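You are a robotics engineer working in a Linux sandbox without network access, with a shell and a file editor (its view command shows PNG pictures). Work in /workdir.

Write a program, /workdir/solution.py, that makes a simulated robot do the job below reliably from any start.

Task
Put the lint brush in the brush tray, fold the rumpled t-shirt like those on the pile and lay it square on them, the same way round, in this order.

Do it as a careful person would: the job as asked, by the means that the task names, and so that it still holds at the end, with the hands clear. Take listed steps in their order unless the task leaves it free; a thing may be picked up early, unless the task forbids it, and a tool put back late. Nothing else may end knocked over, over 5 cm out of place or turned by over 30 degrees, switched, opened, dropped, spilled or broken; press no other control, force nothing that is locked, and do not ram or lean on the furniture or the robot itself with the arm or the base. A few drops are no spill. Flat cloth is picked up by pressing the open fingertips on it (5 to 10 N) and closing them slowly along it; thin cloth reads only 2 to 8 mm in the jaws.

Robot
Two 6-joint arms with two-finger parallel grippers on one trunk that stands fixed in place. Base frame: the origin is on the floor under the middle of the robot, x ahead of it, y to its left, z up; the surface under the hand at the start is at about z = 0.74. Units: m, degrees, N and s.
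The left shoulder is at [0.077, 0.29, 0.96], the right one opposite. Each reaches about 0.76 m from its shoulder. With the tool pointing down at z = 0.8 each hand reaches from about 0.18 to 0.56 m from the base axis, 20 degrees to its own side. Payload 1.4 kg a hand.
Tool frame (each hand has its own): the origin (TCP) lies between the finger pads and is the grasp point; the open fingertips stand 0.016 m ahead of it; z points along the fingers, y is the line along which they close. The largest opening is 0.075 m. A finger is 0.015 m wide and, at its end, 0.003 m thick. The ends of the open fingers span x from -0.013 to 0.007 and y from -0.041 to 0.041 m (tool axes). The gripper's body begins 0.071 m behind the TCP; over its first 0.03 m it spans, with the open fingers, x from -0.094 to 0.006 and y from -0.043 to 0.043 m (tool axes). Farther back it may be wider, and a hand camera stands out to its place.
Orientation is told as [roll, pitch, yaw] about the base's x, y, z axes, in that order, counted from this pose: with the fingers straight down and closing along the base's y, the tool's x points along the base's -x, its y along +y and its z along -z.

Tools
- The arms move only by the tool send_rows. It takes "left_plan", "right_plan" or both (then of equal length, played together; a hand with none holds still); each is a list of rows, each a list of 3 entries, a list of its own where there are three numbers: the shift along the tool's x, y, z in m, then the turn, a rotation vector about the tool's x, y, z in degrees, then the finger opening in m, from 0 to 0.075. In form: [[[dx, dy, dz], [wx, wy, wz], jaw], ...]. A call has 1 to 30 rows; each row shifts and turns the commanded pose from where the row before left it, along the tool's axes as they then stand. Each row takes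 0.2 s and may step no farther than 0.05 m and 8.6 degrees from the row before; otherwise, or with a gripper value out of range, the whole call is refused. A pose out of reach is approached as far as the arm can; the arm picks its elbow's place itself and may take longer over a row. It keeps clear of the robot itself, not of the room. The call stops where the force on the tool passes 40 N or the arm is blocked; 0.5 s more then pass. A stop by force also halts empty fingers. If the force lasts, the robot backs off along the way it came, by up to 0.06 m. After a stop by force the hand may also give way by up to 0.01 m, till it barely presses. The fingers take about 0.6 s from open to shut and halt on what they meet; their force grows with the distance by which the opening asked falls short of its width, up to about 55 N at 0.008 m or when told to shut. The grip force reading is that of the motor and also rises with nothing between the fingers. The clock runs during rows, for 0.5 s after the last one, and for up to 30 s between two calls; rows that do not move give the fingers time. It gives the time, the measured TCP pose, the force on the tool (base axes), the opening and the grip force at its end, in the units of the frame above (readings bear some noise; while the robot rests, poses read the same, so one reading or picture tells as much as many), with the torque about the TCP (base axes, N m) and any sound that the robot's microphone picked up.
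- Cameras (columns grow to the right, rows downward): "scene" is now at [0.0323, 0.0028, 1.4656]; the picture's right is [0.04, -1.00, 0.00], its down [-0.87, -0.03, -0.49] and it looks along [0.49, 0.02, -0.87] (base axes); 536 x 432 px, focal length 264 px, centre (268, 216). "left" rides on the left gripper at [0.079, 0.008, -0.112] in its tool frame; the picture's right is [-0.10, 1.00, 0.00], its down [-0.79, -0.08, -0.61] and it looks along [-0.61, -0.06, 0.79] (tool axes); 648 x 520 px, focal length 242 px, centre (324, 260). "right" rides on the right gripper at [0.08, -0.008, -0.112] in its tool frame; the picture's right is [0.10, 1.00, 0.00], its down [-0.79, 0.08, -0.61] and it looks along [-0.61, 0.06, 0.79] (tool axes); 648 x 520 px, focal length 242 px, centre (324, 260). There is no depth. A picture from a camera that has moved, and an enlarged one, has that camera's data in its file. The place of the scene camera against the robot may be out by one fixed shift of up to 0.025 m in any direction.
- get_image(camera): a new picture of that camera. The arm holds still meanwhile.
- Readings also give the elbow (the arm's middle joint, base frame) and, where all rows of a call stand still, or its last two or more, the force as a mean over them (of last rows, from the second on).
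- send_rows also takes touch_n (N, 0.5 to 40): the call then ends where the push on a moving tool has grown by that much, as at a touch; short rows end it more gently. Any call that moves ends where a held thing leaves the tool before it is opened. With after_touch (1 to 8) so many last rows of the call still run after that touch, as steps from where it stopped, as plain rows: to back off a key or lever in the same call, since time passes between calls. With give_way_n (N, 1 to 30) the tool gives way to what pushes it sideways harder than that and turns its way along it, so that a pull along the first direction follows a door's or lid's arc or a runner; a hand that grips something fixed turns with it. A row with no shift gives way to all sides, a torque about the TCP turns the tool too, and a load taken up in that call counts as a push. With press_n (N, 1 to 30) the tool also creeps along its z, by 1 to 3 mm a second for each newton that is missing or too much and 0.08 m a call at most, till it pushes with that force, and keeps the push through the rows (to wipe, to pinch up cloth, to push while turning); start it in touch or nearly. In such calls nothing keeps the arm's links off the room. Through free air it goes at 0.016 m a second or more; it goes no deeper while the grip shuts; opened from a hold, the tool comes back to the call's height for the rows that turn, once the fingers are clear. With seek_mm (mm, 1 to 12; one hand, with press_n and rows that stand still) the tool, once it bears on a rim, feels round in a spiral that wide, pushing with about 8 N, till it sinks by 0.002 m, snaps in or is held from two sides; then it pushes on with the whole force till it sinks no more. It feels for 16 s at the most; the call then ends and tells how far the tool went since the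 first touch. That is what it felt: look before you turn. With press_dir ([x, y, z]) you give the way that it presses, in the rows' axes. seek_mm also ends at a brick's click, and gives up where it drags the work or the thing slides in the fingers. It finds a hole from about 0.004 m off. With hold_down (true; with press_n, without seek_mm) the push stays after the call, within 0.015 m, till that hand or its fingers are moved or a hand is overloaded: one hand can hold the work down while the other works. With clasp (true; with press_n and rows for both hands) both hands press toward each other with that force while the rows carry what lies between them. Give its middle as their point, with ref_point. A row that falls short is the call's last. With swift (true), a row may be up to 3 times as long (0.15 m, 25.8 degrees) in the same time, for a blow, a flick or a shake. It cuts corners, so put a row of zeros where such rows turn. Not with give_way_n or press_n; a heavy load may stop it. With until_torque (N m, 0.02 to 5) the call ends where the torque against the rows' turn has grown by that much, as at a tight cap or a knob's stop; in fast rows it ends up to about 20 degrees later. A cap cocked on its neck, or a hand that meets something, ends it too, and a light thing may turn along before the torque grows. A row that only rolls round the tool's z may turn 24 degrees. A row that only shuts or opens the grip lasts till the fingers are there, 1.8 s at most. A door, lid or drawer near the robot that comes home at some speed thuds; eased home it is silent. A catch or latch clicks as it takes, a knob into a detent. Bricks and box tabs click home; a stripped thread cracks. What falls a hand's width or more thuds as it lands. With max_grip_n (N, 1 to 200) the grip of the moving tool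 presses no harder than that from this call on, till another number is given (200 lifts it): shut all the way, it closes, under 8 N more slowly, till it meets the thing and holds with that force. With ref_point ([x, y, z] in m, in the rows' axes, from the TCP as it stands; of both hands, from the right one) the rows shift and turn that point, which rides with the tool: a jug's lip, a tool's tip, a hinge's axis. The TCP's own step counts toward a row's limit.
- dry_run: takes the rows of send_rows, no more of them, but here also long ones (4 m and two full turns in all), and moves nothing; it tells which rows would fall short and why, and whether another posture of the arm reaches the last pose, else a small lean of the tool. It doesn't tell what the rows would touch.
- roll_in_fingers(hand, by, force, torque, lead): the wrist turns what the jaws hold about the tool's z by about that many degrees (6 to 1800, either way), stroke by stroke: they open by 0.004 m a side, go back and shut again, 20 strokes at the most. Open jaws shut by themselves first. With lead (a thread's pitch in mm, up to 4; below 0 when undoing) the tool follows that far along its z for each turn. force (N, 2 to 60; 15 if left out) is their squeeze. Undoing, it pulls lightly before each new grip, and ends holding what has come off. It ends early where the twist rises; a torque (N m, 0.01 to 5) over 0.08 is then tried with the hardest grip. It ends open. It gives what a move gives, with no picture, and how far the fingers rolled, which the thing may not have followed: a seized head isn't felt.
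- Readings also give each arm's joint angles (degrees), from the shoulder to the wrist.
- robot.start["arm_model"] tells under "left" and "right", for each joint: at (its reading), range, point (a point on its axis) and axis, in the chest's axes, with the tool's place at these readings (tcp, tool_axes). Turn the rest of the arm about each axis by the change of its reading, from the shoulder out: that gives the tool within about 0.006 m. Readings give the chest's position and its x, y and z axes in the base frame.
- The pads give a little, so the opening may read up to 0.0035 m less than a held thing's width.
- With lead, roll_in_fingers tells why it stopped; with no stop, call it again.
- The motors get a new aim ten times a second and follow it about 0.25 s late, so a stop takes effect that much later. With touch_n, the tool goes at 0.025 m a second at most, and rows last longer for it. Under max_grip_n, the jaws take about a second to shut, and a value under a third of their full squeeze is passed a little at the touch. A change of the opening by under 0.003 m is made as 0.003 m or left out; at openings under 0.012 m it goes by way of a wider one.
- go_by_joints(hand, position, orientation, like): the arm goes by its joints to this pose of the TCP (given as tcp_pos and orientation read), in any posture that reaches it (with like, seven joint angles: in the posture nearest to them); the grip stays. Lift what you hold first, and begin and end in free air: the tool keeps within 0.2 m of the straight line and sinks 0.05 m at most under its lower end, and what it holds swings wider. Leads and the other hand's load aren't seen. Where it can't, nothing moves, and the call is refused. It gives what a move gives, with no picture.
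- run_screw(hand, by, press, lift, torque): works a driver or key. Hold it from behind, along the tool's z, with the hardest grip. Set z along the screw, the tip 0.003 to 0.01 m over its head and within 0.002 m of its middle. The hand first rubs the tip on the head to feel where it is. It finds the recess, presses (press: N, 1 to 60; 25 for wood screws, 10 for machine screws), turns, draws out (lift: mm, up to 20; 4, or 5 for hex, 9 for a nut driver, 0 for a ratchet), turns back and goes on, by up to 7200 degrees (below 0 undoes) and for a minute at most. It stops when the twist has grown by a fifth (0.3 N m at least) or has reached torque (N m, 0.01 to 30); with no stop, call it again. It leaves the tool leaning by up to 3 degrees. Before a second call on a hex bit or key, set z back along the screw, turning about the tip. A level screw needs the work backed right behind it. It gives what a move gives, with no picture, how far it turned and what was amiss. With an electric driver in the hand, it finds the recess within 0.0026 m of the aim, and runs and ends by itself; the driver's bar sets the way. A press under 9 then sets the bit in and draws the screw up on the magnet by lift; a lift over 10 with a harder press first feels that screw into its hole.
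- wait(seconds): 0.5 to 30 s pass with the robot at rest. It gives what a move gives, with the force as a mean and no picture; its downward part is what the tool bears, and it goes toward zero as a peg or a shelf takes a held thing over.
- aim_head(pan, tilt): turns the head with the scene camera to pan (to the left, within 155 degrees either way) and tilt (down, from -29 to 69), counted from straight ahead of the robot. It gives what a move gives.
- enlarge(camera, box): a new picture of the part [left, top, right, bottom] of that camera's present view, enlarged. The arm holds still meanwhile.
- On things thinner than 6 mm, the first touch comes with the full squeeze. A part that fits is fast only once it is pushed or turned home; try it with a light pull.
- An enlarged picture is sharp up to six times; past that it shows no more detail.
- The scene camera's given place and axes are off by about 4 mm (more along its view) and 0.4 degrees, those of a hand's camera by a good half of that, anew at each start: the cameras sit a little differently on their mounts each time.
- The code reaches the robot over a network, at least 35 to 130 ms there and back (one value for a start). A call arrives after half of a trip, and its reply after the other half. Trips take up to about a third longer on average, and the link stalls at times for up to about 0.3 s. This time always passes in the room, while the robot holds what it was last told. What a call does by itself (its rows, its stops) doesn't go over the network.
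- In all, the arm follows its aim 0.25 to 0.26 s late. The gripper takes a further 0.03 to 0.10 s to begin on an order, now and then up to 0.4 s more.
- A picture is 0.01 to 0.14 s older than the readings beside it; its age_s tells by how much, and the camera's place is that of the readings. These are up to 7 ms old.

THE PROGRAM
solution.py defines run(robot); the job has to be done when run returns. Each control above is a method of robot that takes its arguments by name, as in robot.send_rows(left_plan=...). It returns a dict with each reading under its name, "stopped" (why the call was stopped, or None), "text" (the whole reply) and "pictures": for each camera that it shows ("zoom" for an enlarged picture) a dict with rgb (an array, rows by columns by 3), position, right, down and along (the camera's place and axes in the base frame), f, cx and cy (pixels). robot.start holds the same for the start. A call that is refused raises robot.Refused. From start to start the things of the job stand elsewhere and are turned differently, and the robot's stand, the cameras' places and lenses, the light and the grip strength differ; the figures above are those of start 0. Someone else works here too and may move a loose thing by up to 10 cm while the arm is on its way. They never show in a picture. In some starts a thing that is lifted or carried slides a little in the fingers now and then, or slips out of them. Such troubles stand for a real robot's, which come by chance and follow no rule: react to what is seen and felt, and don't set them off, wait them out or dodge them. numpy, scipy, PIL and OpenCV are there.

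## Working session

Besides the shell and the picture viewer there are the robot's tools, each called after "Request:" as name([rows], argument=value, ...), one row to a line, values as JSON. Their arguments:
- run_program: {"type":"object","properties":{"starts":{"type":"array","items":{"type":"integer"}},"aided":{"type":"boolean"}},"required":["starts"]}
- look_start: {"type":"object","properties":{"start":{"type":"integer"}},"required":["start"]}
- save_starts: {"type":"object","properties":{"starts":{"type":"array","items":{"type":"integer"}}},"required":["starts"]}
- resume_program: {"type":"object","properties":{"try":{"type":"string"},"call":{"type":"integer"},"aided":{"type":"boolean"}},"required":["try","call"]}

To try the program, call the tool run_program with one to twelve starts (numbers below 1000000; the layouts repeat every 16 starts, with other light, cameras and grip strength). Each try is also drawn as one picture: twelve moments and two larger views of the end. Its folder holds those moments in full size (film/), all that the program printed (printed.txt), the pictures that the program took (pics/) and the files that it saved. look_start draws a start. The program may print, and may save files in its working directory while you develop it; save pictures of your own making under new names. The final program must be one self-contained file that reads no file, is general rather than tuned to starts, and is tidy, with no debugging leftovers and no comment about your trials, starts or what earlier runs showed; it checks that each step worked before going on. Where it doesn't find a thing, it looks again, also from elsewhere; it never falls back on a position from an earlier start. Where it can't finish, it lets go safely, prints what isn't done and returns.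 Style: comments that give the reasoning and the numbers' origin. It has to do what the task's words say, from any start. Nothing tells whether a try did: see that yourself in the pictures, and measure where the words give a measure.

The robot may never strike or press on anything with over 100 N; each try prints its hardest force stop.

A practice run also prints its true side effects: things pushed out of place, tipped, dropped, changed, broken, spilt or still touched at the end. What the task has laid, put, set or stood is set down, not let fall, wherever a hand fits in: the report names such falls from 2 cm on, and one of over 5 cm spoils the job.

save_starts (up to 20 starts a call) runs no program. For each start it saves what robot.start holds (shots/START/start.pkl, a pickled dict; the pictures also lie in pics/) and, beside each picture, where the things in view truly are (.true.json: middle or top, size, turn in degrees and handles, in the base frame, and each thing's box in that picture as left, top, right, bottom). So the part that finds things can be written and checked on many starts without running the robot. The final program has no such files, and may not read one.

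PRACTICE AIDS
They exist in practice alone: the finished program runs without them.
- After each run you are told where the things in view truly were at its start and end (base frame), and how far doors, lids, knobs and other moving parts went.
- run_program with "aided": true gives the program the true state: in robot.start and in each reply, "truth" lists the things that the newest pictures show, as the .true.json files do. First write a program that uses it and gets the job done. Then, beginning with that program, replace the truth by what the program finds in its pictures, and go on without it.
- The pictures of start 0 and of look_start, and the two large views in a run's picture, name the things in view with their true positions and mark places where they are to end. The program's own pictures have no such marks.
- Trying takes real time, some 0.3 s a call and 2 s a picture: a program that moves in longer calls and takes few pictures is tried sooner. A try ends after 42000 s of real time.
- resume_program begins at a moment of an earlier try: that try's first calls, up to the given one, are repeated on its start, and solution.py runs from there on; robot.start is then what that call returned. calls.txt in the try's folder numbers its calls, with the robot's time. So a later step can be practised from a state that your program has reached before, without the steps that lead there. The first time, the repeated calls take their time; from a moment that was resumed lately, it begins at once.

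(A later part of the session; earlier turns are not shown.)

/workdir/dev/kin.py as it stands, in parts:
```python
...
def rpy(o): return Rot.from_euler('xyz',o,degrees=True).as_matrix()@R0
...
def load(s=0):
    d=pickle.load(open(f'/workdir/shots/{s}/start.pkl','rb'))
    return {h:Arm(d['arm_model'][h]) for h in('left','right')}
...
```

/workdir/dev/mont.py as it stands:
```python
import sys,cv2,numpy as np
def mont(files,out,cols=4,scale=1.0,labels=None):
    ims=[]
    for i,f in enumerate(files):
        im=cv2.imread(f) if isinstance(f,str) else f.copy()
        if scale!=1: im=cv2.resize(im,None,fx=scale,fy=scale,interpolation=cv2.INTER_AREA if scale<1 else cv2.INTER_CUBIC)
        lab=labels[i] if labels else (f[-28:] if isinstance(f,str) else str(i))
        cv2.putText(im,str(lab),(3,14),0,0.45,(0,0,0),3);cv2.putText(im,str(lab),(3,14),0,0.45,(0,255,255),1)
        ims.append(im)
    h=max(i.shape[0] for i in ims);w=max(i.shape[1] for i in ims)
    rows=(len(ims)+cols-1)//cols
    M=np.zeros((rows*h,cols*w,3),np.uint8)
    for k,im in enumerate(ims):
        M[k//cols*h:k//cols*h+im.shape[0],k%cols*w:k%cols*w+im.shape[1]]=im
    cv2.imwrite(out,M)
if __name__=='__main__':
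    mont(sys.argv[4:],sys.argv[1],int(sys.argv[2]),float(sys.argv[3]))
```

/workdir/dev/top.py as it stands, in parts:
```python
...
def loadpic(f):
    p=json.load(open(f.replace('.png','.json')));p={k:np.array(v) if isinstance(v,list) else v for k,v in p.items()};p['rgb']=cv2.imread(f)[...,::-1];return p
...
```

Request:
run_program(starts=[0,1,2,3,4,5,6,7], aided=true)

```text
start 0: the program ran to its end; ended at 11 s after 12 calls; force stops 0; side effects: none; picture: runs/005_start0/film.png
truly, at the start (base frame, m): lint brush middle [0.439, 0.333, 0.752], turned -24.0 degrees; brush tray top [0.726, -0.392, 0.744], turned -59.0 degrees; cleanroom t-shirt middle [0.451, -0.041, 0.754], its own corners (two of the hem, then the upper outer ends) [[0.212, 0.164, 0.742], [0.201, -0.19, 0.764], [0.577, -0.237, 0.743], [0.594, 0.231, 0.747]], the middle of its top edge [0.597, -0.049, 0.77], 44% lying open; folded cleanroom t-shirt middle [0.367, -0.396, 0.769], turned -89.0 degrees; folded cleanroom t-shirt middle [0.385, -0.403, 0.749], turned -91.0 degrees
truly, at the end (base frame, m): lint brush middle [0.439, 0.333, 0.752], turned -24.0 degrees; brush tray top [0.726, -0.392, 0.744], turned -59.0 degrees; cleanroom t-shirt middle [0.451, -0.041, 0.754], its own corners (two of the hem, then the upper outer ends) [[0.212, 0.164, 0.742], [0.201, -0.19, 0.764], [0.577, -0.237, 0.743], [0.594, 0.231, 0.747]], the middle of its top edge [0.597, -0.049, 0.77], 44% lying open; brush tray middle [0.726, -0.392, 0.752], turned -59.0 degrees; folded cleanroom t-shirt middle [0.367, -0.396, 0.769], turned -89.0 degrees; folded cleanroom t-shirt middle [0.385, -0.403, 0.749], turned -91.0 degrees
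wall 1798836120.4734855
[] t=2.4 real=1
    l pos [0.2034, 0.3299, 1.0213] cmd-pos [-3.4  0.1 -1.3] ori [0.4, -15.4, -0.3] F [3.4, -2.4, 4.0] w 0.075 g 0.0 q [-11.5, -30.7, 0.0, 116.5, 79.0, 87.3, -11.3]
    r pos [0.1774, -0.4768, 0.9983] cmd-pos [ 2.6 -3.2  1.7] ori [-0.4, -9.4, -50.0] F [-0.5, 3.1, -1.2] w 0.075 g 0.1 q [-55.6, -12.0, 0.0, 110.2, 72.4, 89.5, -5.6]
[] t=8.1 real=6
    l pos [0.4072, 0.3334, 0.8533] cmd-pos [ 1.8 -0.4 -1.3] ori [-0.3, -0.4, -23.3] F [-6.6, -0.1, -1.2] w 0.075 g 0.0 q [-2.6, 30.2, 0.0, 95.4, 54.1, 89.6, -25.9]
    r pos [0.5968, -0.3012, 0.9511] cmd-pos [ 3.2  1.2 -1.1] ori [-59.7, -0.3, 89.4] F [-1.1, 0.6, 2.1] w 0.075 g 0.1 q [6.3, 21.7, 0.0, 113.7, -14.9, 95.8, -86.2]
[] t=11.2 real=9
    l pos [0.4076, 0.3334, 0.8533] cmd-pos [ 1.4 -0.4 -1.3] ori [-0.2, -0.4, -23.4] F [-5.0, 0.6, 0.3] w 0.075 g 0.1 q [-2.5, 30.3, 0.0, 95.4, 54.1, 89.6, -25.9]
    r pos [0.5991, -0.2008, 0.9546] cmd-pos [ 0.9  0.8 -4.6] ori [0.2, -60.6, 0.0] F [-6.5, -1.6, -0.1] w 0.0 g 41.3 q [13.3, 24.1, 0.0, 100.5, -4.5, 101.3, 6.6]
wall 1798836129.920183

start 1: the program ran to its end; ended at 12 s after 12 calls; force stops 0; side effects: none; picture: runs/005_start1/film.png
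truly, at the start (base frame, m): lint brush middle [0.401, 0.337, 0.752], turned -8.0 degrees; brush tray top [0.686, -0.323, 0.744], turned -90.0 degrees; cleanroom t-shirt middle [0.451, -0.041, 0.754], its own corners (two of the hem, then the upper outer ends) [[0.212, 0.164, 0.742], [0.201, -0.19, 0.764], [0.577, -0.237, 0.743], [0.594, 0.231, 0.747]], the middle of its top edge [0.597, -0.049, 0.77], 44% lying open; folded cleanroom t-shirt middle [0.367, -0.396, 0.769], turned -89.0 degrees; folded cleanroom t-shirt middle [0.385, -0.403, 0.749], turned -91.0 degrees
truly, at the end (base frame, m): lint brush middle [0.401, 0.337, 0.752], turned -8.0 degrees; brush tray top [0.686, -0.323, 0.744], turned -90.0 degrees; cleanroom t-shirt middle [0.451, -0.041, 0.754], its own corners (two of the hem, then the upper outer ends) [[0.212, 0.164, 0.742], [0.201, -0.19, 0.764], [0.577, -0.237, 0.743], [0.594, 0.231, 0.747]], the middle of its top edge [0.597, -0.049, 0.77], 44% lying open; brush tray middle [0.686, -0.323, 0.752], turned -90.0 degrees; folded cleanroom t-shirt middle [0.367, -0.396, 0.769], turned -89.0 degrees; folded cleanroom t-shirt middle [0.385, -0.403, 0.749], turned -91.0 degrees
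wall 1798836120.864836
[] t=2.6 real=1
    l pos [0.205, 0.3326, 1.022] cmd-pos [-5.  -2.6 -2. ] ori [0.5, -15.7, 0.0] F [1.1, -1.7, -0.5] w 0.075 g 0.1 q [-12.4, -30.5, 0.0, 116.3, 78.8, 87.1, -12.0]
    r pos [0.1797, -0.4739, 0.9969] cmd-pos [ 0.3 -6.1  3.1] ori [-0.5, -9.4, -50.1] F [-1.5, 3.7, -4.0] w 0.075 g 0.1 q [-54.7, -12.3, 0.0, 110.8, 72.1, 89.7, -4.5]
[] t=8.4 real=6
    l pos [0.367, 0.3363, 0.8533] cmd-pos [ 4.   0.7 -1.3] ori [-0.3, 0.4, -7.3] F [-7.8, 0.4, -1.8] w 0.075 g 0.0 q [-5.1, 23.6, 0.0, 105.6, 51.2, 89.8, -12.4]
    r pos [0.5956, -0.3025, 0.95] cmd-pos [4.4 2.5 0. ] ori [-59.5, -0.2, 89.4] F [-2.4, -0.8, 3.2] w 0.075 g 0.0 q [6.2, 21.6, 0.0, 114.0, -14.9, 95.8, -86.3]
[] t=11.5 real=9
    l pos [0.3674, 0.3363, 0.8534] cmd-pos [ 3.6  0.7 -1.4] ori [-0.3, 0.3, -7.3] F [-4.3, 0.0, -0.3] w 0.075 g 0.0 q [-5.1, 23.6, 0.0, 105.6, 51.1, 89.8, -12.5]
    r pos [0.5995, -0.2024, 0.9539] cmd-pos [ 0.5  2.4 -3.9] ori [-0.1, -60.7, 0.2] F [-2.8, -1.2, -0.8] w 0.0 g 42.8 q [13.1, 24.0, 0.0, 100.8, -4.9, 101.3, 6.4]
wall 1798836130.1957328

start 2: the program ran to its end; ended at 12 s after 12 calls; force stops 0; side effects: none; picture: runs/005_start2/film.png
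truly, at the start (base frame, m): lint brush middle [0.332, 0.304, 0.752], turned -35.0 degrees; brush tray top [0.738, -0.373, 0.744], turned -80.0 degrees; cleanroom t-shirt middle [0.451, -0.041, 0.754], its own corners (two of the hem, then the upper outer ends) [[0.212, 0.164, 0.742], [0.201, -0.19, 0.764], [0.577, -0.237, 0.743], [0.594, 0.231, 0.747]], the middle of its top edge [0.597, -0.049, 0.77], 44% lying open; folded cleanroom t-shirt middle [0.367, -0.396, 0.769], turned -89.0 degrees; folded cleanroom t-shirt middle [0.385, -0.403, 0.749], turned -91.0 degrees
truly, at the end (base frame, m): lint brush middle [0.332, 0.304, 0.752], turned -35.0 degrees; brush tray top [0.738, -0.373, 0.744], turned -80.0 degrees; cleanroom t-shirt middle [0.451, -0.041, 0.754], its own corners (two of the hem, then the upper outer ends) [[0.212, 0.164, 0.742], [0.201, -0.19, 0.764], [0.577, -0.237, 0.743], [0.594, 0.231, 0.747]], the middle of its top edge [0.597, -0.049, 0.77], 44% lying open; brush tray middle [0.738, -0.373, 0.752], turned -80.0 degrees; folded cleanroom t-shirt middle [0.367, -0.396, 0.769], turned -89.0 degrees; folded cleanroom t-shirt middle [0.385, -0.403, 0.749], turned -91.0 degrees
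wall 1798836129.0579906
[] t=2.2 real=1
    l pos [0.2025, 0.3301, 1.0227] cmd-pos [-2.5 -0.1 -2.7] ori [0.4, -15.5, -0.2] F [2.2, 0.0, 3.6] w 0.075 g 0.0 q [-11.6, -30.9, 0.0, 116.3, 79.3, 87.3, -11.4]
    r pos [0.1766, -0.4754, 0.9989] cmd-pos [ 3.4 -4.6  1.1] ori [-0.2, -9.5, -50.2] F [-1.5, 3.9, -3.4] w 0.075 g 0.0 q [-55.8, -12.3, 0.0, 110.3, 72.6, 89.3, -5.6]
[] t=8.4 real=6
    l pos [0.297, 0.3038, 0.8519] cmd-pos [5.  0.2 0.1] ori [-0.8, 0.0, -34.1] F [-2.8, 0.3, 0.9] w 0.075 g 0.0 q [3.9, 8.5, 0.0, 126.0, 45.9, 89.3, -30.2]
    r pos [0.5946, -0.3008, 0.9496] cmd-pos [5.4 0.8 0.4] ori [-59.6, -0.4, 89.7] F [-7.8, 0.1, 1.6] w 0.075 g 0.0 q [6.3, 21.4, 0.0, 114.5, -15.4, 95.5, -86.3]
[] t=11.8 real=9
    l pos [0.2972, 0.3036, 0.8521] cmd-pos [ 4.8  0.4 -0.1] ori [-0.8, 0.0, -34.2] F [-3.1, 1.8, 0.1] w 0.075 g 0.0 q [3.9, 8.5, 0.0, 125.9, 45.9, 89.3, -30.2]
    r pos [0.5999, -0.2022, 0.9536] cmd-pos [ 0.1  2.2 -3.6] ori [-0.2, -60.5, 0.4] F [-7.9, -2.5, -1.8] w 0.0 g 46.2 q [13.1, 24.2, 0.0, 100.4, -4.5, 101.2, 6.3]
wall 1798836138.8304482

start 3: the program ran to its end; ended at 13 s after 12 calls; force stops 0; side effects: none; picture: runs/005_start3/film.png
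truly, at the start (base frame, m): lint brush middle [0.41, 0.292, 0.752], turned 5.0 degrees; cleanroom t-shirt middle [0.451, -0.041, 0.754], its own corners (two of the hem, then the upper outer ends) [[0.212, 0.164, 0.742], [0.201, -0.19, 0.764], [0.577, -0.237, 0.743], [0.594, 0.231, 0.747]], the middle of its top edge [0.597, -0.049, 0.77], 44% lying open; folded cleanroom t-shirt middle [0.367, -0.396, 0.769], turned -89.0 degrees; folded cleanroom t-shirt middle [0.385, -0.403, 0.749], turned -91.0 degrees
truly, at the end (base frame, m): lint brush middle [0.41, 0.292, 0.752], turned 5.0 degrees; brush tray top [0.685, -0.365, 0.744], turned -86.0 degrees; cleanroom t-shirt middle [0.451, -0.041, 0.754], its own corners (two of the hem, then the upper outer ends) [[0.212, 0.164, 0.742], [0.201, -0.19, 0.764], [0.577, -0.237, 0.743], [0.594, 0.231, 0.747]], the middle of its top edge [0.597, -0.049, 0.77], 44% lying open; brush tray middle [0.685, -0.365, 0.752], turned -86.0 degrees; folded cleanroom t-shirt middle [0.367, -0.396, 0.769], turned -89.0 degrees; folded cleanroom t-shirt middle [0.385, -0.403, 0.749], turned -91.0 degrees
wall 1798836120.7614431
[] t=2.3 real=1
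    l pos [0.202, 0.3305, 1.0204] cmd-pos [-2.  -0.5 -0.4] ori [0.6, -15.3, 0.0] F [1.0, -2.3, -2.3] w 0.075 g 0.0 q [-11.6, -31.0, 0.0, 116.9, 78.9, 87.6, -11.2]
    r pos [0.178, -0.4783, 0.9998] cmd-pos [ 2.  -1.7  0.2] ori [-0.6, -9.5, -50.1] F [-2.0, 3.4, -2.8] w 0.075 g 0.1 q [-55.7, -11.7, 0.0, 109.6, 72.6, 89.6, -5.6]
[] t=8.8 real=6
    l pos [0.3762, 0.2935, 0.8529] cmd-pos [ 3.8 -1.5 -0.9] ori [-0.2, 0.3, 4.8] F [-6.3, 0.9, 0.0] w 0.075 g 0.0 q [0.3, 25.1, 0.0, 103.5, 51.6, 89.8, 5.1]
    r pos [0.5954, -0.3025, 0.9502] cmd-pos [ 4.6  2.5 -0.2] ori [-59.7, -0.3, 89.3] F [-5.5, -0.7, 0.2] w 0.075 g 0.1 q [6.2, 21.6, 0.0, 114.2, -15.2, 95.7, -86.2]
[] t=12.3 real=10
    l pos [0.3766, 0.2934, 0.853] cmd-pos [ 3.4 -1.4 -1. ] ori [-0.2, 0.2, 4.8] F [-4.7, 0.4, 0.3] w 0.075 g 0.1 q [0.3, 25.1, 0.0, 103.4, 51.6, 89.8, 5.1]
    r pos [0.5996, -0.2029, 0.9534] cmd-pos [ 0.4  2.9 -3.4] ori [-0.3, -60.5, 0.5] F [-5.4, -1.4, -0.2] w 0.0 g 44.9 q [13.1, 24.2, 0.0, 100.5, -4.5, 101.2, 6.3]
wall 1798836131.2344036

start 4: the program ran to its end; ended at 12 s after 12 calls; force stops 0; side effects: none; picture: runs/005_start4/film.png
truly, at the start (base frame, m): lint brush middle [0.328, 0.245, 0.752], turned -20.0 degrees; cleanroom t-shirt middle [0.451, -0.041, 0.754], its own corners (two of the hem, then the upper outer ends) [[0.212, 0.164, 0.742], [0.201, -0.19, 0.764], [0.577, -0.237, 0.743], [0.594, 0.231, 0.747]], the middle of its top edge [0.597, -0.049, 0.77], 44% lying open; folded cleanroom t-shirt middle [0.367, -0.396, 0.769], turned -89.0 degrees; folded cleanroom t-shirt middle [0.385, -0.403, 0.749], turned -91.0 degrees
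truly, at the end (base frame, m): lint brush middle [0.328, 0.245, 0.752], turned -20.0 degrees; brush tray top [0.735, -0.345, 0.744], turned -103.0 degrees; cleanroom t-shirt middle [0.451, -0.041, 0.754], its own corners (two of the hem, then the upper outer ends) [[0.212, 0.164, 0.742], [0.201, -0.19, 0.764], [0.577, -0.237, 0.743], [0.594, 0.231, 0.747]], the middle of its top edge [0.597, -0.049, 0.77], 44% lying open; brush tray middle [0.735, -0.345, 0.752], turned -103.0 degrees; folded cleanroom t-shirt middle [0.367, -0.396, 0.769], turned -89.0 degrees; folded cleanroom t-shirt middle [0.385, -0.403, 0.749], turned -91.0 degrees
wall 1798836120.466952
[] t=2.6 real=1
    l pos [0.2004, 0.3303, 1.0213] cmd-pos [-0.4 -0.3 -1.3] ori [0.1, -14.7, 0.4] F [2.7, -1.8, 4.5] w 0.075 g 0.1 q [-12.1, -30.7, 0.0, 116.4, 79.8, 87.1, -11.3]
    r pos [0.1777, -0.4769, 0.9973] cmd-pos [ 2.3 -3.1  2.7] ori [-0.2, -9.5, -50.0] F [-0.4, 4.5, -2.5] w 0.075 g 0.1 q [-55.8, -12.0, 0.0, 110.4, 72.1, 89.2, -5.7]
[] t=8.3 real=6
    l pos [0.2927, 0.2447, 0.8526] cmd-pos [ 5.3  0.3 -0.6] ori [-0.4, 0.4, -19.4] F [-4.2, 1.7, 0.1] w 0.075 g 0.1 q [14.1, 10.2, 0.0, 123.8, 46.4, 89.7, -5.3]
    r pos [0.5952, -0.3013, 0.949] cmd-pos [4.8 1.3 1. ] ori [-59.7, -0.2, 89.5] F [-5.9, -0.6, 0.4] w 0.075 g 0.1 q [6.4, 21.6, 0.0, 114.4, -15.6, 95.8, -86.4]
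[] t=11.5 real=9
    l pos [0.2928, 0.2446, 0.8527] cmd-pos [ 5.2  0.4 -0.7] ori [-0.4, 0.4, -19.4] F [-3.1, 1.2, 0.4] w 0.075 g 0.1 q [14.1, 10.2, 0.0, 123.8, 46.4, 89.7, -5.3]
    r pos [0.5997, -0.2014, 0.9536] cmd-pos [ 0.3  1.4 -3.6] ori [0.4, -60.4, 0.0] F [-0.9, -1.2, 1.6] w 0.0 g 38.5 q [13.2, 24.2, 0.0, 100.3, -4.3, 101.0, 6.6]
wall 1798836129.7958999

start 5: the program ran to its end; ended at 11 s after 12 calls; force stops 0; side effects: none; picture: runs/005_start5/film.png
truly, at the start (base frame, m): lint brush middle [0.399, 0.276, 0.752], turned 18.0 degrees; cleanroom t-shirt middle [0.451, -0.041, 0.754], its own corners (two of the hem, then the upper outer ends) [[0.212, 0.164, 0.742], [0.201, -0.19, 0.764], [0.577, -0.237, 0.743], [0.594, 0.231, 0.747]], the middle of its top edge [0.597, -0.049, 0.77], 44% lying open; folded cleanroom t-shirt middle [0.367, -0.396, 0.769], turned -89.0 degrees; folded cleanroom t-shirt middle [0.385, -0.403, 0.749], turned -91.0 degrees
truly, at the end (base frame, m): lint brush middle [0.399, 0.276, 0.752], turned 18.0 degrees; brush tray top [0.754, -0.31, 0.744], turned -79.0 degrees; cleanroom t-shirt middle [0.451, -0.041, 0.754], its own corners (two of the hem, then the upper outer ends) [[0.212, 0.164, 0.742], [0.201, -0.19, 0.764], [0.577, -0.237, 0.743], [0.594, 0.231, 0.747]], the middle of its top edge [0.597, -0.049, 0.77], 44% lying open; brush tray middle [0.754, -0.31, 0.752], turned -79.0 degrees; folded cleanroom t-shirt middle [0.367, -0.396, 0.769], turned -89.0 degrees; folded cleanroom t-shirt middle [0.385, -0.403, 0.749], turned -91.0 degrees
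wall 1798836120.8306718
[] t=2.6 real=1
    l pos [0.202, 0.3294, 1.0218] cmd-pos [-2.   0.6 -1.8] ori [0.4, -14.6, 0.6] F [1.6, -1.8, 3.8] w 0.075 g 0.0 q [-11.2, -30.2, 0.0, 116.1, 79.7, 87.7, -10.3]
    r pos [0.1772, -0.4753, 1.0007] cmd-pos [ 2.8 -4.7 -0.7] ori [-0.4, -9.7, -50.5] F [-1.0, 4.5, -3.6] w 0.075 g 0.0 q [-55.6, -12.5, 0.0, 110.0, 72.8, 89.6, -5.0]
[] t=8.2 real=6
    l pos [0.3646, 0.2762, 0.8538] cmd-pos [ 4.4 -0.2 -1.8] ori [0.3, 0.4, 17.8] F [-7.2, 1.7, -0.5] w 0.075 g 0.1 q [1.8, 22.6, 0.0, 107.0, 50.9, 90.1, 19.5]
    r pos [0.5923, -0.3016, 0.9497] cmd-pos [7.7 1.6 0.3] ori [-59.4, -0.1, 89.4] F [-6.7, -0.3, 0.2] w 0.075 g 0.1 q [6.4, 21.1, 0.0, 114.8, -15.2, 96.0, -86.3]
[] t=11.3 real=9
    l pos [0.3652, 0.2763, 0.8541] cmd-pos [ 3.8 -0.3 -2.1] ori [0.2, 0.3, 17.7] F [-4.6, 1.1, -0.2] w 0.075 g 0.1 q [1.8, 22.6, 0.0, 106.9, 50.9, 90.1, 19.5]
    r pos [0.6007, -0.2013, 0.9546] cmd-pos [-0.7  1.3 -4.6] ori [0.1, -60.6, 0.1] F [-6.1, -2.7, -0.7] w 0.0 g 43.1 q [13.2, 24.3, 0.0, 100.2, -4.5, 101.2, 6.5]
wall 1798836130.0837321

start 6: the program ran to its end; ended at 12 s after 12 calls; force stops 0; side effects: none; picture: runs/005_start6/film.png
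truly, at the start (base frame, m): lint brush middle [0.502, 0.333, 0.752], turned 4.0 degrees; brush tray top [0.71, -0.353, 0.744], turned -71.0 degrees; cleanroom t-shirt middle [0.451, -0.041, 0.754], its own corners (two of the hem, then the upper outer ends) [[0.212, 0.164, 0.742], [0.201, -0.19, 0.764], [0.577, -0.237, 0.743], [0.594, 0.231, 0.747]], the middle of its top edge [0.597, -0.049, 0.77], 44% lying open; folded cleanroom t-shirt middle [0.366, -0.396, 0.769], turned -89.0 degrees; folded cleanroom t-shirt middle [0.384, -0.403, 0.749], turned -92.0 degrees
truly, at the end (base frame, m): lint brush middle [0.502, 0.333, 0.752], turned 4.0 degrees; brush tray top [0.71, -0.353, 0.744], turned -71.0 degrees; cleanroom t-shirt middle [0.451, -0.041, 0.754], its own corners (two of the hem, then the upper outer ends) [[0.212, 0.164, 0.742], [0.201, -0.19, 0.764], [0.577, -0.237, 0.743], [0.594, 0.231, 0.747]], the middle of its top edge [0.597, -0.049, 0.77], 44% lying open; brush tray middle [0.71, -0.353, 0.752], turned -71.0 degrees; folded cleanroom t-shirt middle [0.366, -0.396, 0.769], turned -89.0 degrees; folded cleanroom t-shirt middle [0.384, -0.403, 0.749], turned -92.0 degrees
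wall 1798836120.9447494
[] t=2.6 real=1
    l pos [0.2036, 0.3286, 1.0212] cmd-pos [-3.6  1.4 -1.2] ori [0.3, -15.5, 0.3] F [1.4, -2.2, 1.9] w 0.075 g 0.0 q [-11.1, -30.8, 0.0, 116.6, 79.0, 87.4, -10.4]
    r pos [0.1785, -0.4777, 0.9998] cmd-pos [ 1.5 -2.3  0.2] ori [-0.2, -9.5, -50.4] F [-1.2, 3.8, -3.8] w 0.075 g 0.1 q [-55.8, -11.7, 0.0, 109.6, 72.6, 89.3, -5.3]
[] t=8.5 real=6
    l pos [0.472, 0.3352, 0.8546] cmd-pos [ 0.  -2.2 -2.6] ori [-0.2, -0.7, 3.7] F [-9.3, -0.4, -0.7] w 0.075 g 0.0 q [-4.8, 45.2, 0.0, 70.1, 64.0, 89.8, -1.1]
    r pos [0.5945, -0.302, 0.9494] cmd-pos [5.5 2.  0.6] ori [-59.6, -0.1, 89.3] F [-4.5, -0.3, -0.6] w 0.075 g 0.1 q [6.4, 21.5, 0.0, 114.5, -15.4, 96.0, -86.3]
[] t=11.6 real=9
    l pos [0.4725, 0.3352, 0.8546] cmd-pos [-0.5 -2.2 -2.6] ori [-0.2, -0.8, 3.7] F [-7.4, -0.1, -0.4] w 0.075 g 0.0 q [-4.8, 45.3, 0.0, 70.0, 64.0, 89.8, -1.1]
    r pos [0.599, -0.2017, 0.9529] cmd-pos [ 1.   1.7 -2.9] ori [-0.2, -60.2, 0.3] F [-4.0, -1.9, 0.6] w 0.0 g 37.2 q [13.3, 24.2, 0.0, 100.4, -4.2, 101.4, 6.5]
wall 1798836130.4815967

start 7: the program crashed; ended at 0 s after 1 calls; force stops 0; side effects: none; picture: runs/005_start7/film.png
truly, at the start (base frame, m): lint brush middle [0.441, 0.303, 0.752], turned -21.0 degrees; brush tray top [0.677, -0.358, 0.744], turned -80.0 degrees; cleanroom t-shirt middle [0.451, -0.041, 0.754], its own corners (two of the hem, then the upper outer ends) [[0.212, 0.164, 0.742], [0.201, -0.19, 0.764], [0.577, -0.237, 0.743], [0.594, 0.231, 0.747]], the middle of its top edge [0.597, -0.049, 0.77], 44% lying open; folded cleanroom t-shirt middle [0.367, -0.396, 0.769], turned -89.0 degrees; folded cleanroom t-shirt middle [0.385, -0.403, 0.749], turned -91.0 degrees; brush tray middle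 [0.677, -0.358, 0.752], turned -80.0 degrees
truly, at the end (base frame, m): lint brush middle [0.441, 0.303, 0.752], turned -21.0 degrees; brush tray top [0.677, -0.358, 0.744], turned -80.0 degrees; cleanroom t-shirt middle [0.451, -0.041, 0.754], its own corners (two of the hem, then the upper outer ends) [[0.212, 0.164, 0.742], [0.201, -0.19, 0.764], [0.577, -0.237, 0.743], [0.594, 0.231, 0.747]], the middle of its top edge [0.597, -0.049, 0.77], 44% lying open; folded cleanroom t-shirt middle [0.367, -0.396, 0.769], turned -89.0 degrees; folded cleanroom t-shirt middle [0.385, -0.403, 0.749], turned -91.0 degrees; brush tray middle [0.677, -0.358, 0.752], turned -80.0 degrees
wall 1798836129.846778
Traceback (most recent call last):
  File "solution.py", line 6, in run
    b=Bot(robot);b.park();b.show()
                 ~~~~~~^^
  File "/workdir/dev/base.py", line 69, in park
    s.go(left=([.2,.33,1.02],ori(0,15),None),right=([.18,-.48,1.0],ori(-50,10),None))
    ~~~~^^^^^^^^^^^^^^^^^^^^^^^^^^^^^^^^^^^^^^^^^^^^^^^^^^^^^^^^^^^^^^^^^^^^^^^^^^^^^
  File "/workdir/dev/base.py", line 55, in go
    return s.send(s.line(way,step,turn,hold),**kw)
           ~~~~~~^^^^^^^^^^^^^^^^^^^^^^^^^^^^^^^^^
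  File "/workdir/dev/base.py", line 31, in send
    r=s.take(s.robot.send_rows(**pl,**kw))
             ~~~~~~~~~~~~~~~~~^^^^^^^^^^^
Refused: 0.0752 is not a number from 0 to 0.075
```

```bash
cd /workdir; grep wall runs/*/printed.txt; ls runs
```

```text
runs/005_start0/printed.txt:wall 1798836120.4734855
runs/005_start0/printed.txt:wall 1798836129.920183
runs/005_start1/printed.txt:wall 1798836120.864836
runs/005_start1/printed.txt:wall 1798836130.1957328
runs/005_start2/printed.txt:wall 1798836129.0579906
runs/005_start2/printed.txt:wall 1798836138.8304482
runs/005_start3/printed.txt:wall 1798836120.7614431
runs/005_start3/printed.txt:wall 1798836131.2344036
runs/005_start4/printed.txt:wall 1798836120.466952
runs/005_start4/printed.txt:wall 1798836129.7958999
runs/005_start5/printed.txt:wall 1798836120.8306718
runs/005_start5/printed.txt:wall 1798836130.0837321
runs/005_start6/printed.txt:wall 1798836120.9447494
runs/005_start6/printed.txt:wall 1798836130.4815967
runs/005_start7/printed.txt:wall 1798836129.846778
002_start0
003_start0
004_start0
005_start0
005_start1
005_start2
005_start3
005_start4
005_start5
005_start6
005_start7
```

```bash
cd /workdir; python3 dev/mont.py view/a.png 3 1 $(ls runs/005_start0/pics/*.png | tail -n 6)
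```

```text
(no output)
```

View /workdir/view/a.png

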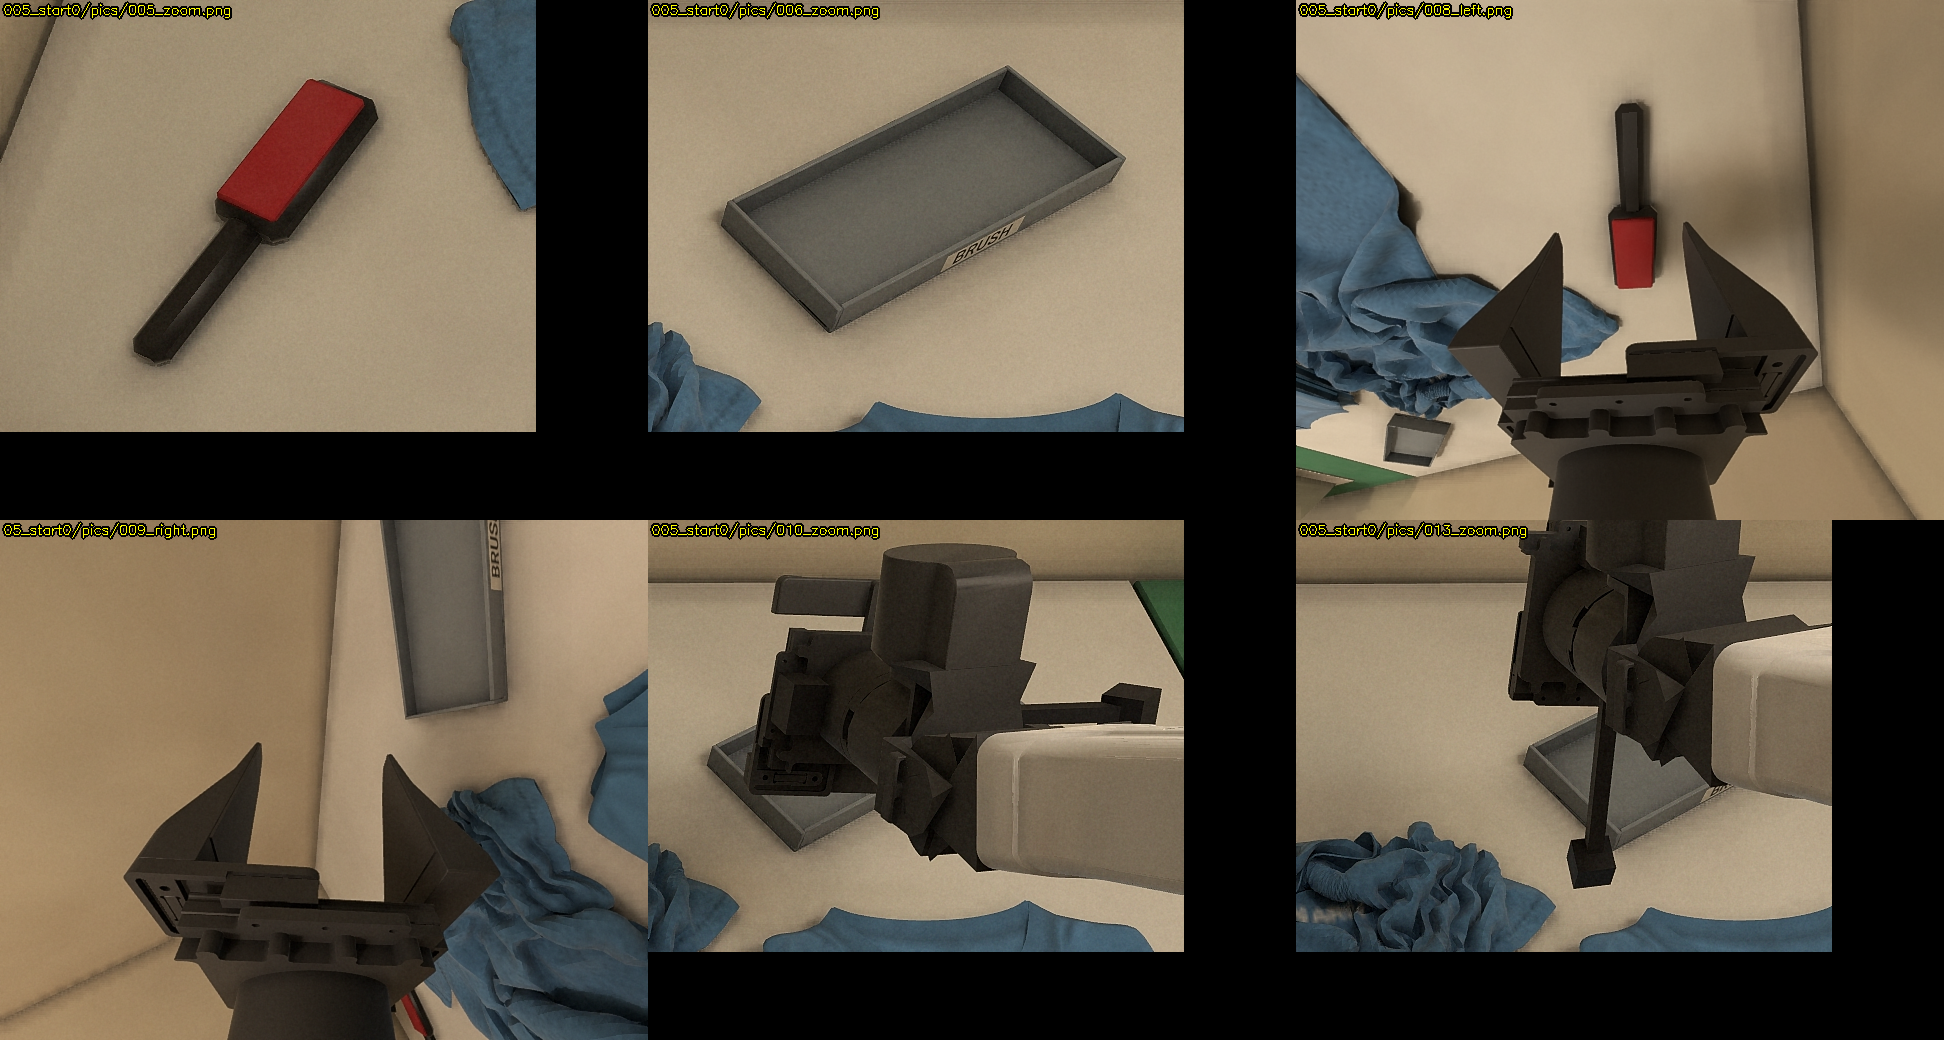

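```bash
cd /workdir; cat > dev/core.py <<'E'
import cv2
import numpy as np
from scipy.spatial.transform import Rotation

HANDS = ("left", "right")
TABLE = 0.74
TIP = 0.016
DOWN = np.diag([-1.0, 1.0, -1.0])
UP = np.array([0.0, 0.0, 1.0])


class Trouble(Exception):
    pass


def unit(v):
    v = np.asarray(v, float)
    return v / np.linalg.norm(v)


def heading(deg):
    return np.array([np.cos(np.radians(deg)), np.sin(np.radians(deg))])


def bearing(v):
    return float(np.degrees(np.arctan2(v[1], v[0])))


def wrap(deg, period=360.0):
    return (deg + period / 2) % period - period / 2


def at(xy, z):
    return np.array([xy[0], xy[1], z], float)


def spin(rotvec):
    return cv2.Rodrigues(np.asarray(rotvec, float))[0]


def attitude(yaw, lean=0.0, toward=0.0):
    """Fingers down, turned by yaw, then leaned so that they point toward a bearing."""
    dx, dy = heading(toward)
    return spin(np.radians(lean) * np.array([dy, -dx, 0.0])) @ spin(np.radians(yaw) * UP) @ DOWN


class Reach:
    """Closed-form joint angles of one arm, with its sizes taken from the robot's arm model."""

    def __init__(self, model, chest):
        point = np.array(model["point"]) + chest
        axes = np.array(model["tool_axes"]).T
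        self.base = point[0, :2]
        self.shoulder = np.array([np.linalg.norm(point[1, :2] - self.base), point[1, 2]])
        self.upper = np.linalg.norm(point[3] - point[1])
        self.fore = np.linalg.norm(point[4] - point[3])
        wrist = point[6] + axes[:, 2] * ((point[5] - point[6]) @ axes[:, 2])
        self.neck = np.linalg.norm(wrist - point[4])
        self.tool = axes.T @ (np.array(model["tcp"]) + chest - wrist)
        self.limit = np.array(model["range"])[4:]
        self.bend0 = model["at"][4] - wrap(self._slope(point[4] - point[3]) - self._slope(wrist - point[4], point[4] - point[3]))

    @staticmethod
    def _slope(v, outward=None):
        outward = unit((v if outward is None else outward)[:2])
        return bearing([v[:2] @ outward, v[2]])

    def solve(self, p, R):
        """Stretch left in the arm (m) and the three wrist angles."""
        wrist = p - R @ self.tool
        out = at(unit(wrist[:2] - self.base), 0)
        side = np.cross(UP, out)
        z = R[:, 2]
        u = unit([z @ out, z[2]])
        v = np.array([np.linalg.norm(wrist[:2] - self.base), wrist[2]]) - self.neck * u - self.shoulder
        d = np.linalg.norm(v)
        cos = (d * d + self.fore ** 2 - self.upper ** 2) / (2 * d * self.fore)
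        fore = bearing(v) - np.degrees(np.arccos(np.clip(cos, -1, 1)))
        bend = wrap(fore - bearing(u) + self.bend0)
        swing = 90 + np.degrees(np.arcsin(np.clip(z @ side, -1, 1)))
        axis5 = -u[1] * out + u[0] * UP
        roll = np.degrees(np.arctan2(axis5 @ R[:, 1], -axis5 @ R[:, 0]))
        return self.upper + self.fore - d, np.array([bend, swing, roll]), d

    def can(self, p, R, spare=0.012):
        slack, q, d = self.solve(p, R)
        return slack > spare and d > 0.13 and bool(np.all(q > self.limit[:, 0] + 4) and np.all(q < self.limit[:, 1] - 4))

    def toward(self, p):
        return bearing(p[:2] - self.base)

    def lean(self, p, yaw, most=90, spare=0.012):
        """Least outward lean at which the arm reaches p, or None."""
        for lean in np.arange(0, most + 1, 2.0):
            if self.can(p, attitude(yaw, lean, self.toward(p)), spare):
                return lean
        return None


def project(pic, points):
    d = np.asarray(points, float) - pic["position"]
    depth = d @ pic["along"]
    return np.stack([pic["cx"] + pic["f"] * (d @ pic["right"]) / depth,
                     pic["cy"] + pic["f"] * (d @ pic["down"]) / depth], -1)


class Plan:
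    """The scene picture redrawn as seen from straight above, for things at height z."""
    CELL = 0.002

    def __init__(self, pic, z, area):
        self.pic, self.z = pic, z
        x0, x1, y0, y1 = area
        self.origin = np.array([x1, y1])
        rows, cols = np.mgrid[:round((x1 - x0) / self.CELL), :round((y1 - y0) / self.CELL)]
        self.xy = self.origin - self.CELL * np.stack([rows, cols], -1)
        uv = project(pic, np.dstack([self.xy, np.full(rows.shape, z)])).astype(np.float32) - 0.5
        h, w = pic["rgb"].shape[:2]
        self.seen = (uv[..., 0] >= 0) & (uv[..., 0] <= w - 1) & (uv[..., 1] >= 0) & (uv[..., 1] <= h - 1)
        self.rgb = cv2.remap(np.ascontiguousarray(pic["rgb"]), uv[..., 0], uv[..., 1], cv2.INTER_LINEAR)
        rgb = cv2.GaussianBlur(self.rgb.astype(np.float32), (0, 0), 0.8) + 4
        grey = rgb.mean(-1)
        table = np.median(rgb[self.seen & (grey >= np.percentile(grey[self.seen], 70))], axis=0)
        r, g, b = np.moveaxis(np.log(rgb / table), -1, 0)
        self.light = np.exp((r + g + b) / 3)
        self.blueness = b - r
        self.redness = r - (g + b) / 2
        self.blue = self.seen & (b - r > 0.55) & (b - g > 0.15)
        self.red = self.seen & (self.redness > 0.55)

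    def cell(self, xy):
        return (self.origin - np.asarray(xy)[..., :2]) / self.CELL

    def lift(self, xy, z):
        """Where a point drawn at xy really is if it lies at height z."""
        eye = np.asarray(self.pic["position"])
        return eye[:2] + (np.asarray(xy) - eye[:2]) * (eye[2] - z) / (eye[2] - self.z)


def disc(radius):
    n = 2 * round(radius / Plan.CELL) + 1
    return cv2.getStructuringElement(cv2.MORPH_ELLIPSE, (n, n))


def opened(mask, radius):
    return cv2.morphologyEx(mask.astype(np.uint8), cv2.MORPH_OPEN, disc(radius)) > 0


def closed(mask, radius):
    return cv2.morphologyEx(mask.astype(np.uint8), cv2.MORPH_CLOSE, disc(radius)) > 0


def grown(mask, radius):
    return cv2.dilate(mask.astype(np.uint8), disc(radius)) > 0


def blobs(mask, least):
    n, labels, stats, _ = cv2.connectedComponentsWithStats(mask.astype(np.uint8))
    order = np.argsort(-stats[1:, cv2.CC_STAT_AREA]) + 1
    return [labels == i for i in order if stats[i, cv2.CC_STAT_AREA] * Plan.CELL ** 2 >= least]


def filled(mask):
    contours, _ = cv2.findContours(mask.astype(np.uint8), cv2.RETR_EXTERNAL, cv2.CHAIN_APPROX_NONE)
    return cv2.drawContours(np.zeros(mask.shape, np.uint8), contours, -1, 1, -1) > 0


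def box_of(points):
    """Middle, bearing of the long side, length and width of the tightest rectangle."""
    middle, (a, b), angle = cv2.minAreaRect((points * 1000).astype(np.float32))
    if a < b:
        a, b, angle = b, a, angle + 90
    return np.array(middle) / 1000, wrap(angle, 180), a / 1000, b / 1000


BRUSH_TOP = 0.025
BRUSH_LENGTH = 0.185
PAD_TO_MIDDLE = 0.044


def find_brush(plan):
    """Middle of the brush and the bearing from its handle to its head."""
    for pad in blobs(opened(plan.red, 0.004), 0.0008):
        centre, yaw, length, width = box_of(plan.xy[pad])
        if not (0.05 < length < 0.13 and width < 0.07):
            continue
        centre = plan.lift(centre, TABLE + BRUSH_TOP)
        dark = plan.seen & (plan.light < 0.42) & ~plan.blue & ~plan.red
        rel = plan.lift(plan.xy[dark], TABLE + BRUSH_TOP / 2) - centre
        far = np.linalg.norm(rel, axis=1)
        rel = rel[(far > 0.07) & (far < 0.14) & (np.abs(rel @ heading(yaw + 90)) < 0.03)]
        if len(rel) < 80:
            continue
        sides = rel @ heading(yaw) > 0
        yaw = bearing(-np.mean(rel[sides if sides.mean() > 0.5 else ~sides], axis=0))
        return centre - PAD_TO_MIDDLE * heading(yaw), yaw
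    return None


TRAY_RIM = 0.024


def find_tray(plan):
    """Middle, bearing, length and width of the shallow grey tray."""
    around = cv2.GaussianBlur(cv2.dilate(cv2.medianBlur(plan.light, 5), np.ones((71, 71), np.uint8)), (0, 0), 10)
    dull = plan.seen & (plan.light < 0.72 * around) & ~grown(plan.blue, 0.004)
    for blob in blobs(opened(filled(closed(dull, 0.004)), 0.012), 0.015):
        middle, yaw, length, width = box_of(plan.lift(plan.xy[blob], TABLE + TRAY_RIM / 2))
        full = blob.sum() * Plan.CELL ** 2 / (length * width)
        if 0.2 < length < 0.34 and 0.08 < width < 0.18 and full > 0.8 and abs(np.median(plan.redness[blob])) < 0.4:
            return middle, yaw, length, width
    return None
E
cat > dev/t1.py <<'E'
import json,glob,pickle,time
from core import *
from top import loadpic
from kin import rpy
d=pickle.load(open('/workdir/shots/0/start.pkl','rb'))
for h in HANDS:
    A=Reach(d['arm_model'][h],d['chest position']);print({k:np.round(v,4) for k,v in vars(A).items() if k!='limit'})
    print(A.solve(np.array(d[h+'_tcp_pos']),rpy(d[h+'_orientation'])),d[h+'_joint angles'])
print(A.solve(np.array([0.5968, -0.3012, 0.9511]),rpy([-59.7, -0.3, 89.4])),'[-14.9, 95.8, -86.2]')
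print(A.solve(np.array([0.4516, -0.1354, 1.3736]),rpy([-87.6, 1.1, 93.4])),'[28.7, 128.3, -89.2]')
TR={3:(.685,-.365,-86),4:(.735,-.345,-103),5:(.754,-.31,-79)}
for s in range(7):
    p=loadpic(f'/workdir/runs/005_start{s}/pics/003_scene.png')
    T={t['name']:t for t in json.load(open(f'/workdir/shots/{s}/pics/000_scene.true.json'))['things']}
    T.update({t['name']:t for t in json.load(open(f'/workdir/shots/{s}/pics/000_left.true.json'))['things']})
    t0=time.time();P=Plan(p,.745,(.18,.94,-.66,.49));b=find_brush(P);t=find_tray(P)
    tt=TR.get(s) or (*T['brush tray']['top'][:2],T['brush tray']['yaw'])
    print(s,b and (np.round((b[0]-T['lint brush']['centre'][:2])*1000),round(b[1]-T['lint brush']['yaw'],1)),t and (np.round((t[0]-tt[:2])*1000),round(wrap(t[1]-tt[2],180),1),np.round(t[2:],3)),round(time.time()-t0,2))
E
cd dev; python3 t1.py
```

```text
{'base': array([0.06, 0.3 ]), 'shoulder': array([0.02  , 0.9599]), 'upper': np.float64(0.264), 'fore': np.float64(0.2523), 'neck': np.float64(0.0741), 'tool': array([0.0441, 0.    , 0.1662]), 'bend0': np.float64(-13.7334)}
(np.float64(0.10997068502208712), array([ 73.77776206,  89.50398279, -31.10778282]), np.float64(0.4063165435732721)) [31.2, 15.8, 0.0, 90.0, 73.8, 89.5, 31.1]
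{'base': array([ 0.06, -0.3 ]), 'shoulder': array([0.02  , 0.9599]), 'upper': np.float64(0.264), 'fore': np.float64(0.2522), 'neck': np.float64(0.074), 'tool': array([ 0.044 , -0.    ,  0.1663]), 'bend0': np.float64(-13.7166)}
(np.float64(0.11746295149581482), array([81.94590325, 90.49586768, 24.78411798]), np.float64(0.3988104470470956)) [24.7, 5.3, 0.0, 92.7, 81.9, 89.5, 24.8]
(np.float64(0.18421075068373527), array([-14.9237755 ,  84.14285196, -86.21592519]), np.float64(0.33206264785917516)) [-14.9, 95.8, -86.2]
(np.float64(0.04558414105197334), array([ 28.67675371,  51.69203886, -89.20391215]), np.float64(0.4706892574909371)) [28.7, 128.3, -89.2]
0 (array([-3., 11.]), -0.6) (array([16., -8.]), 0.2, array([0.294, 0.129])) 0.05
1 (array([0., 9.]), -1.5) (array([15.,  3.]), 1.1, array([0.282, 0.139])) 0.04
2 (array([ 1., -6.]), -2.3) (array([  8., -18.]), -0.5, array([0.283, 0.134])) 0.04
3 (array([-4.,  9.]), -1.7) (array([ 17., -10.]), 0.4, array([0.286, 0.135])) 0.04
4 (array([-1.,  2.]), -1.9) (array([ 11., -10.]), 0.1, array([0.28 , 0.137])) 0.04
5 (array([16.,  2.]), -1.4) (array([ 31., -17.]), 0.3, array([0.293, 0.139])) 0.04
6 (array([-10.,  -2.]), -2.1) (array([-3.,  1.]), 0.2, array([0.277, 0.125])) 0.04
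```

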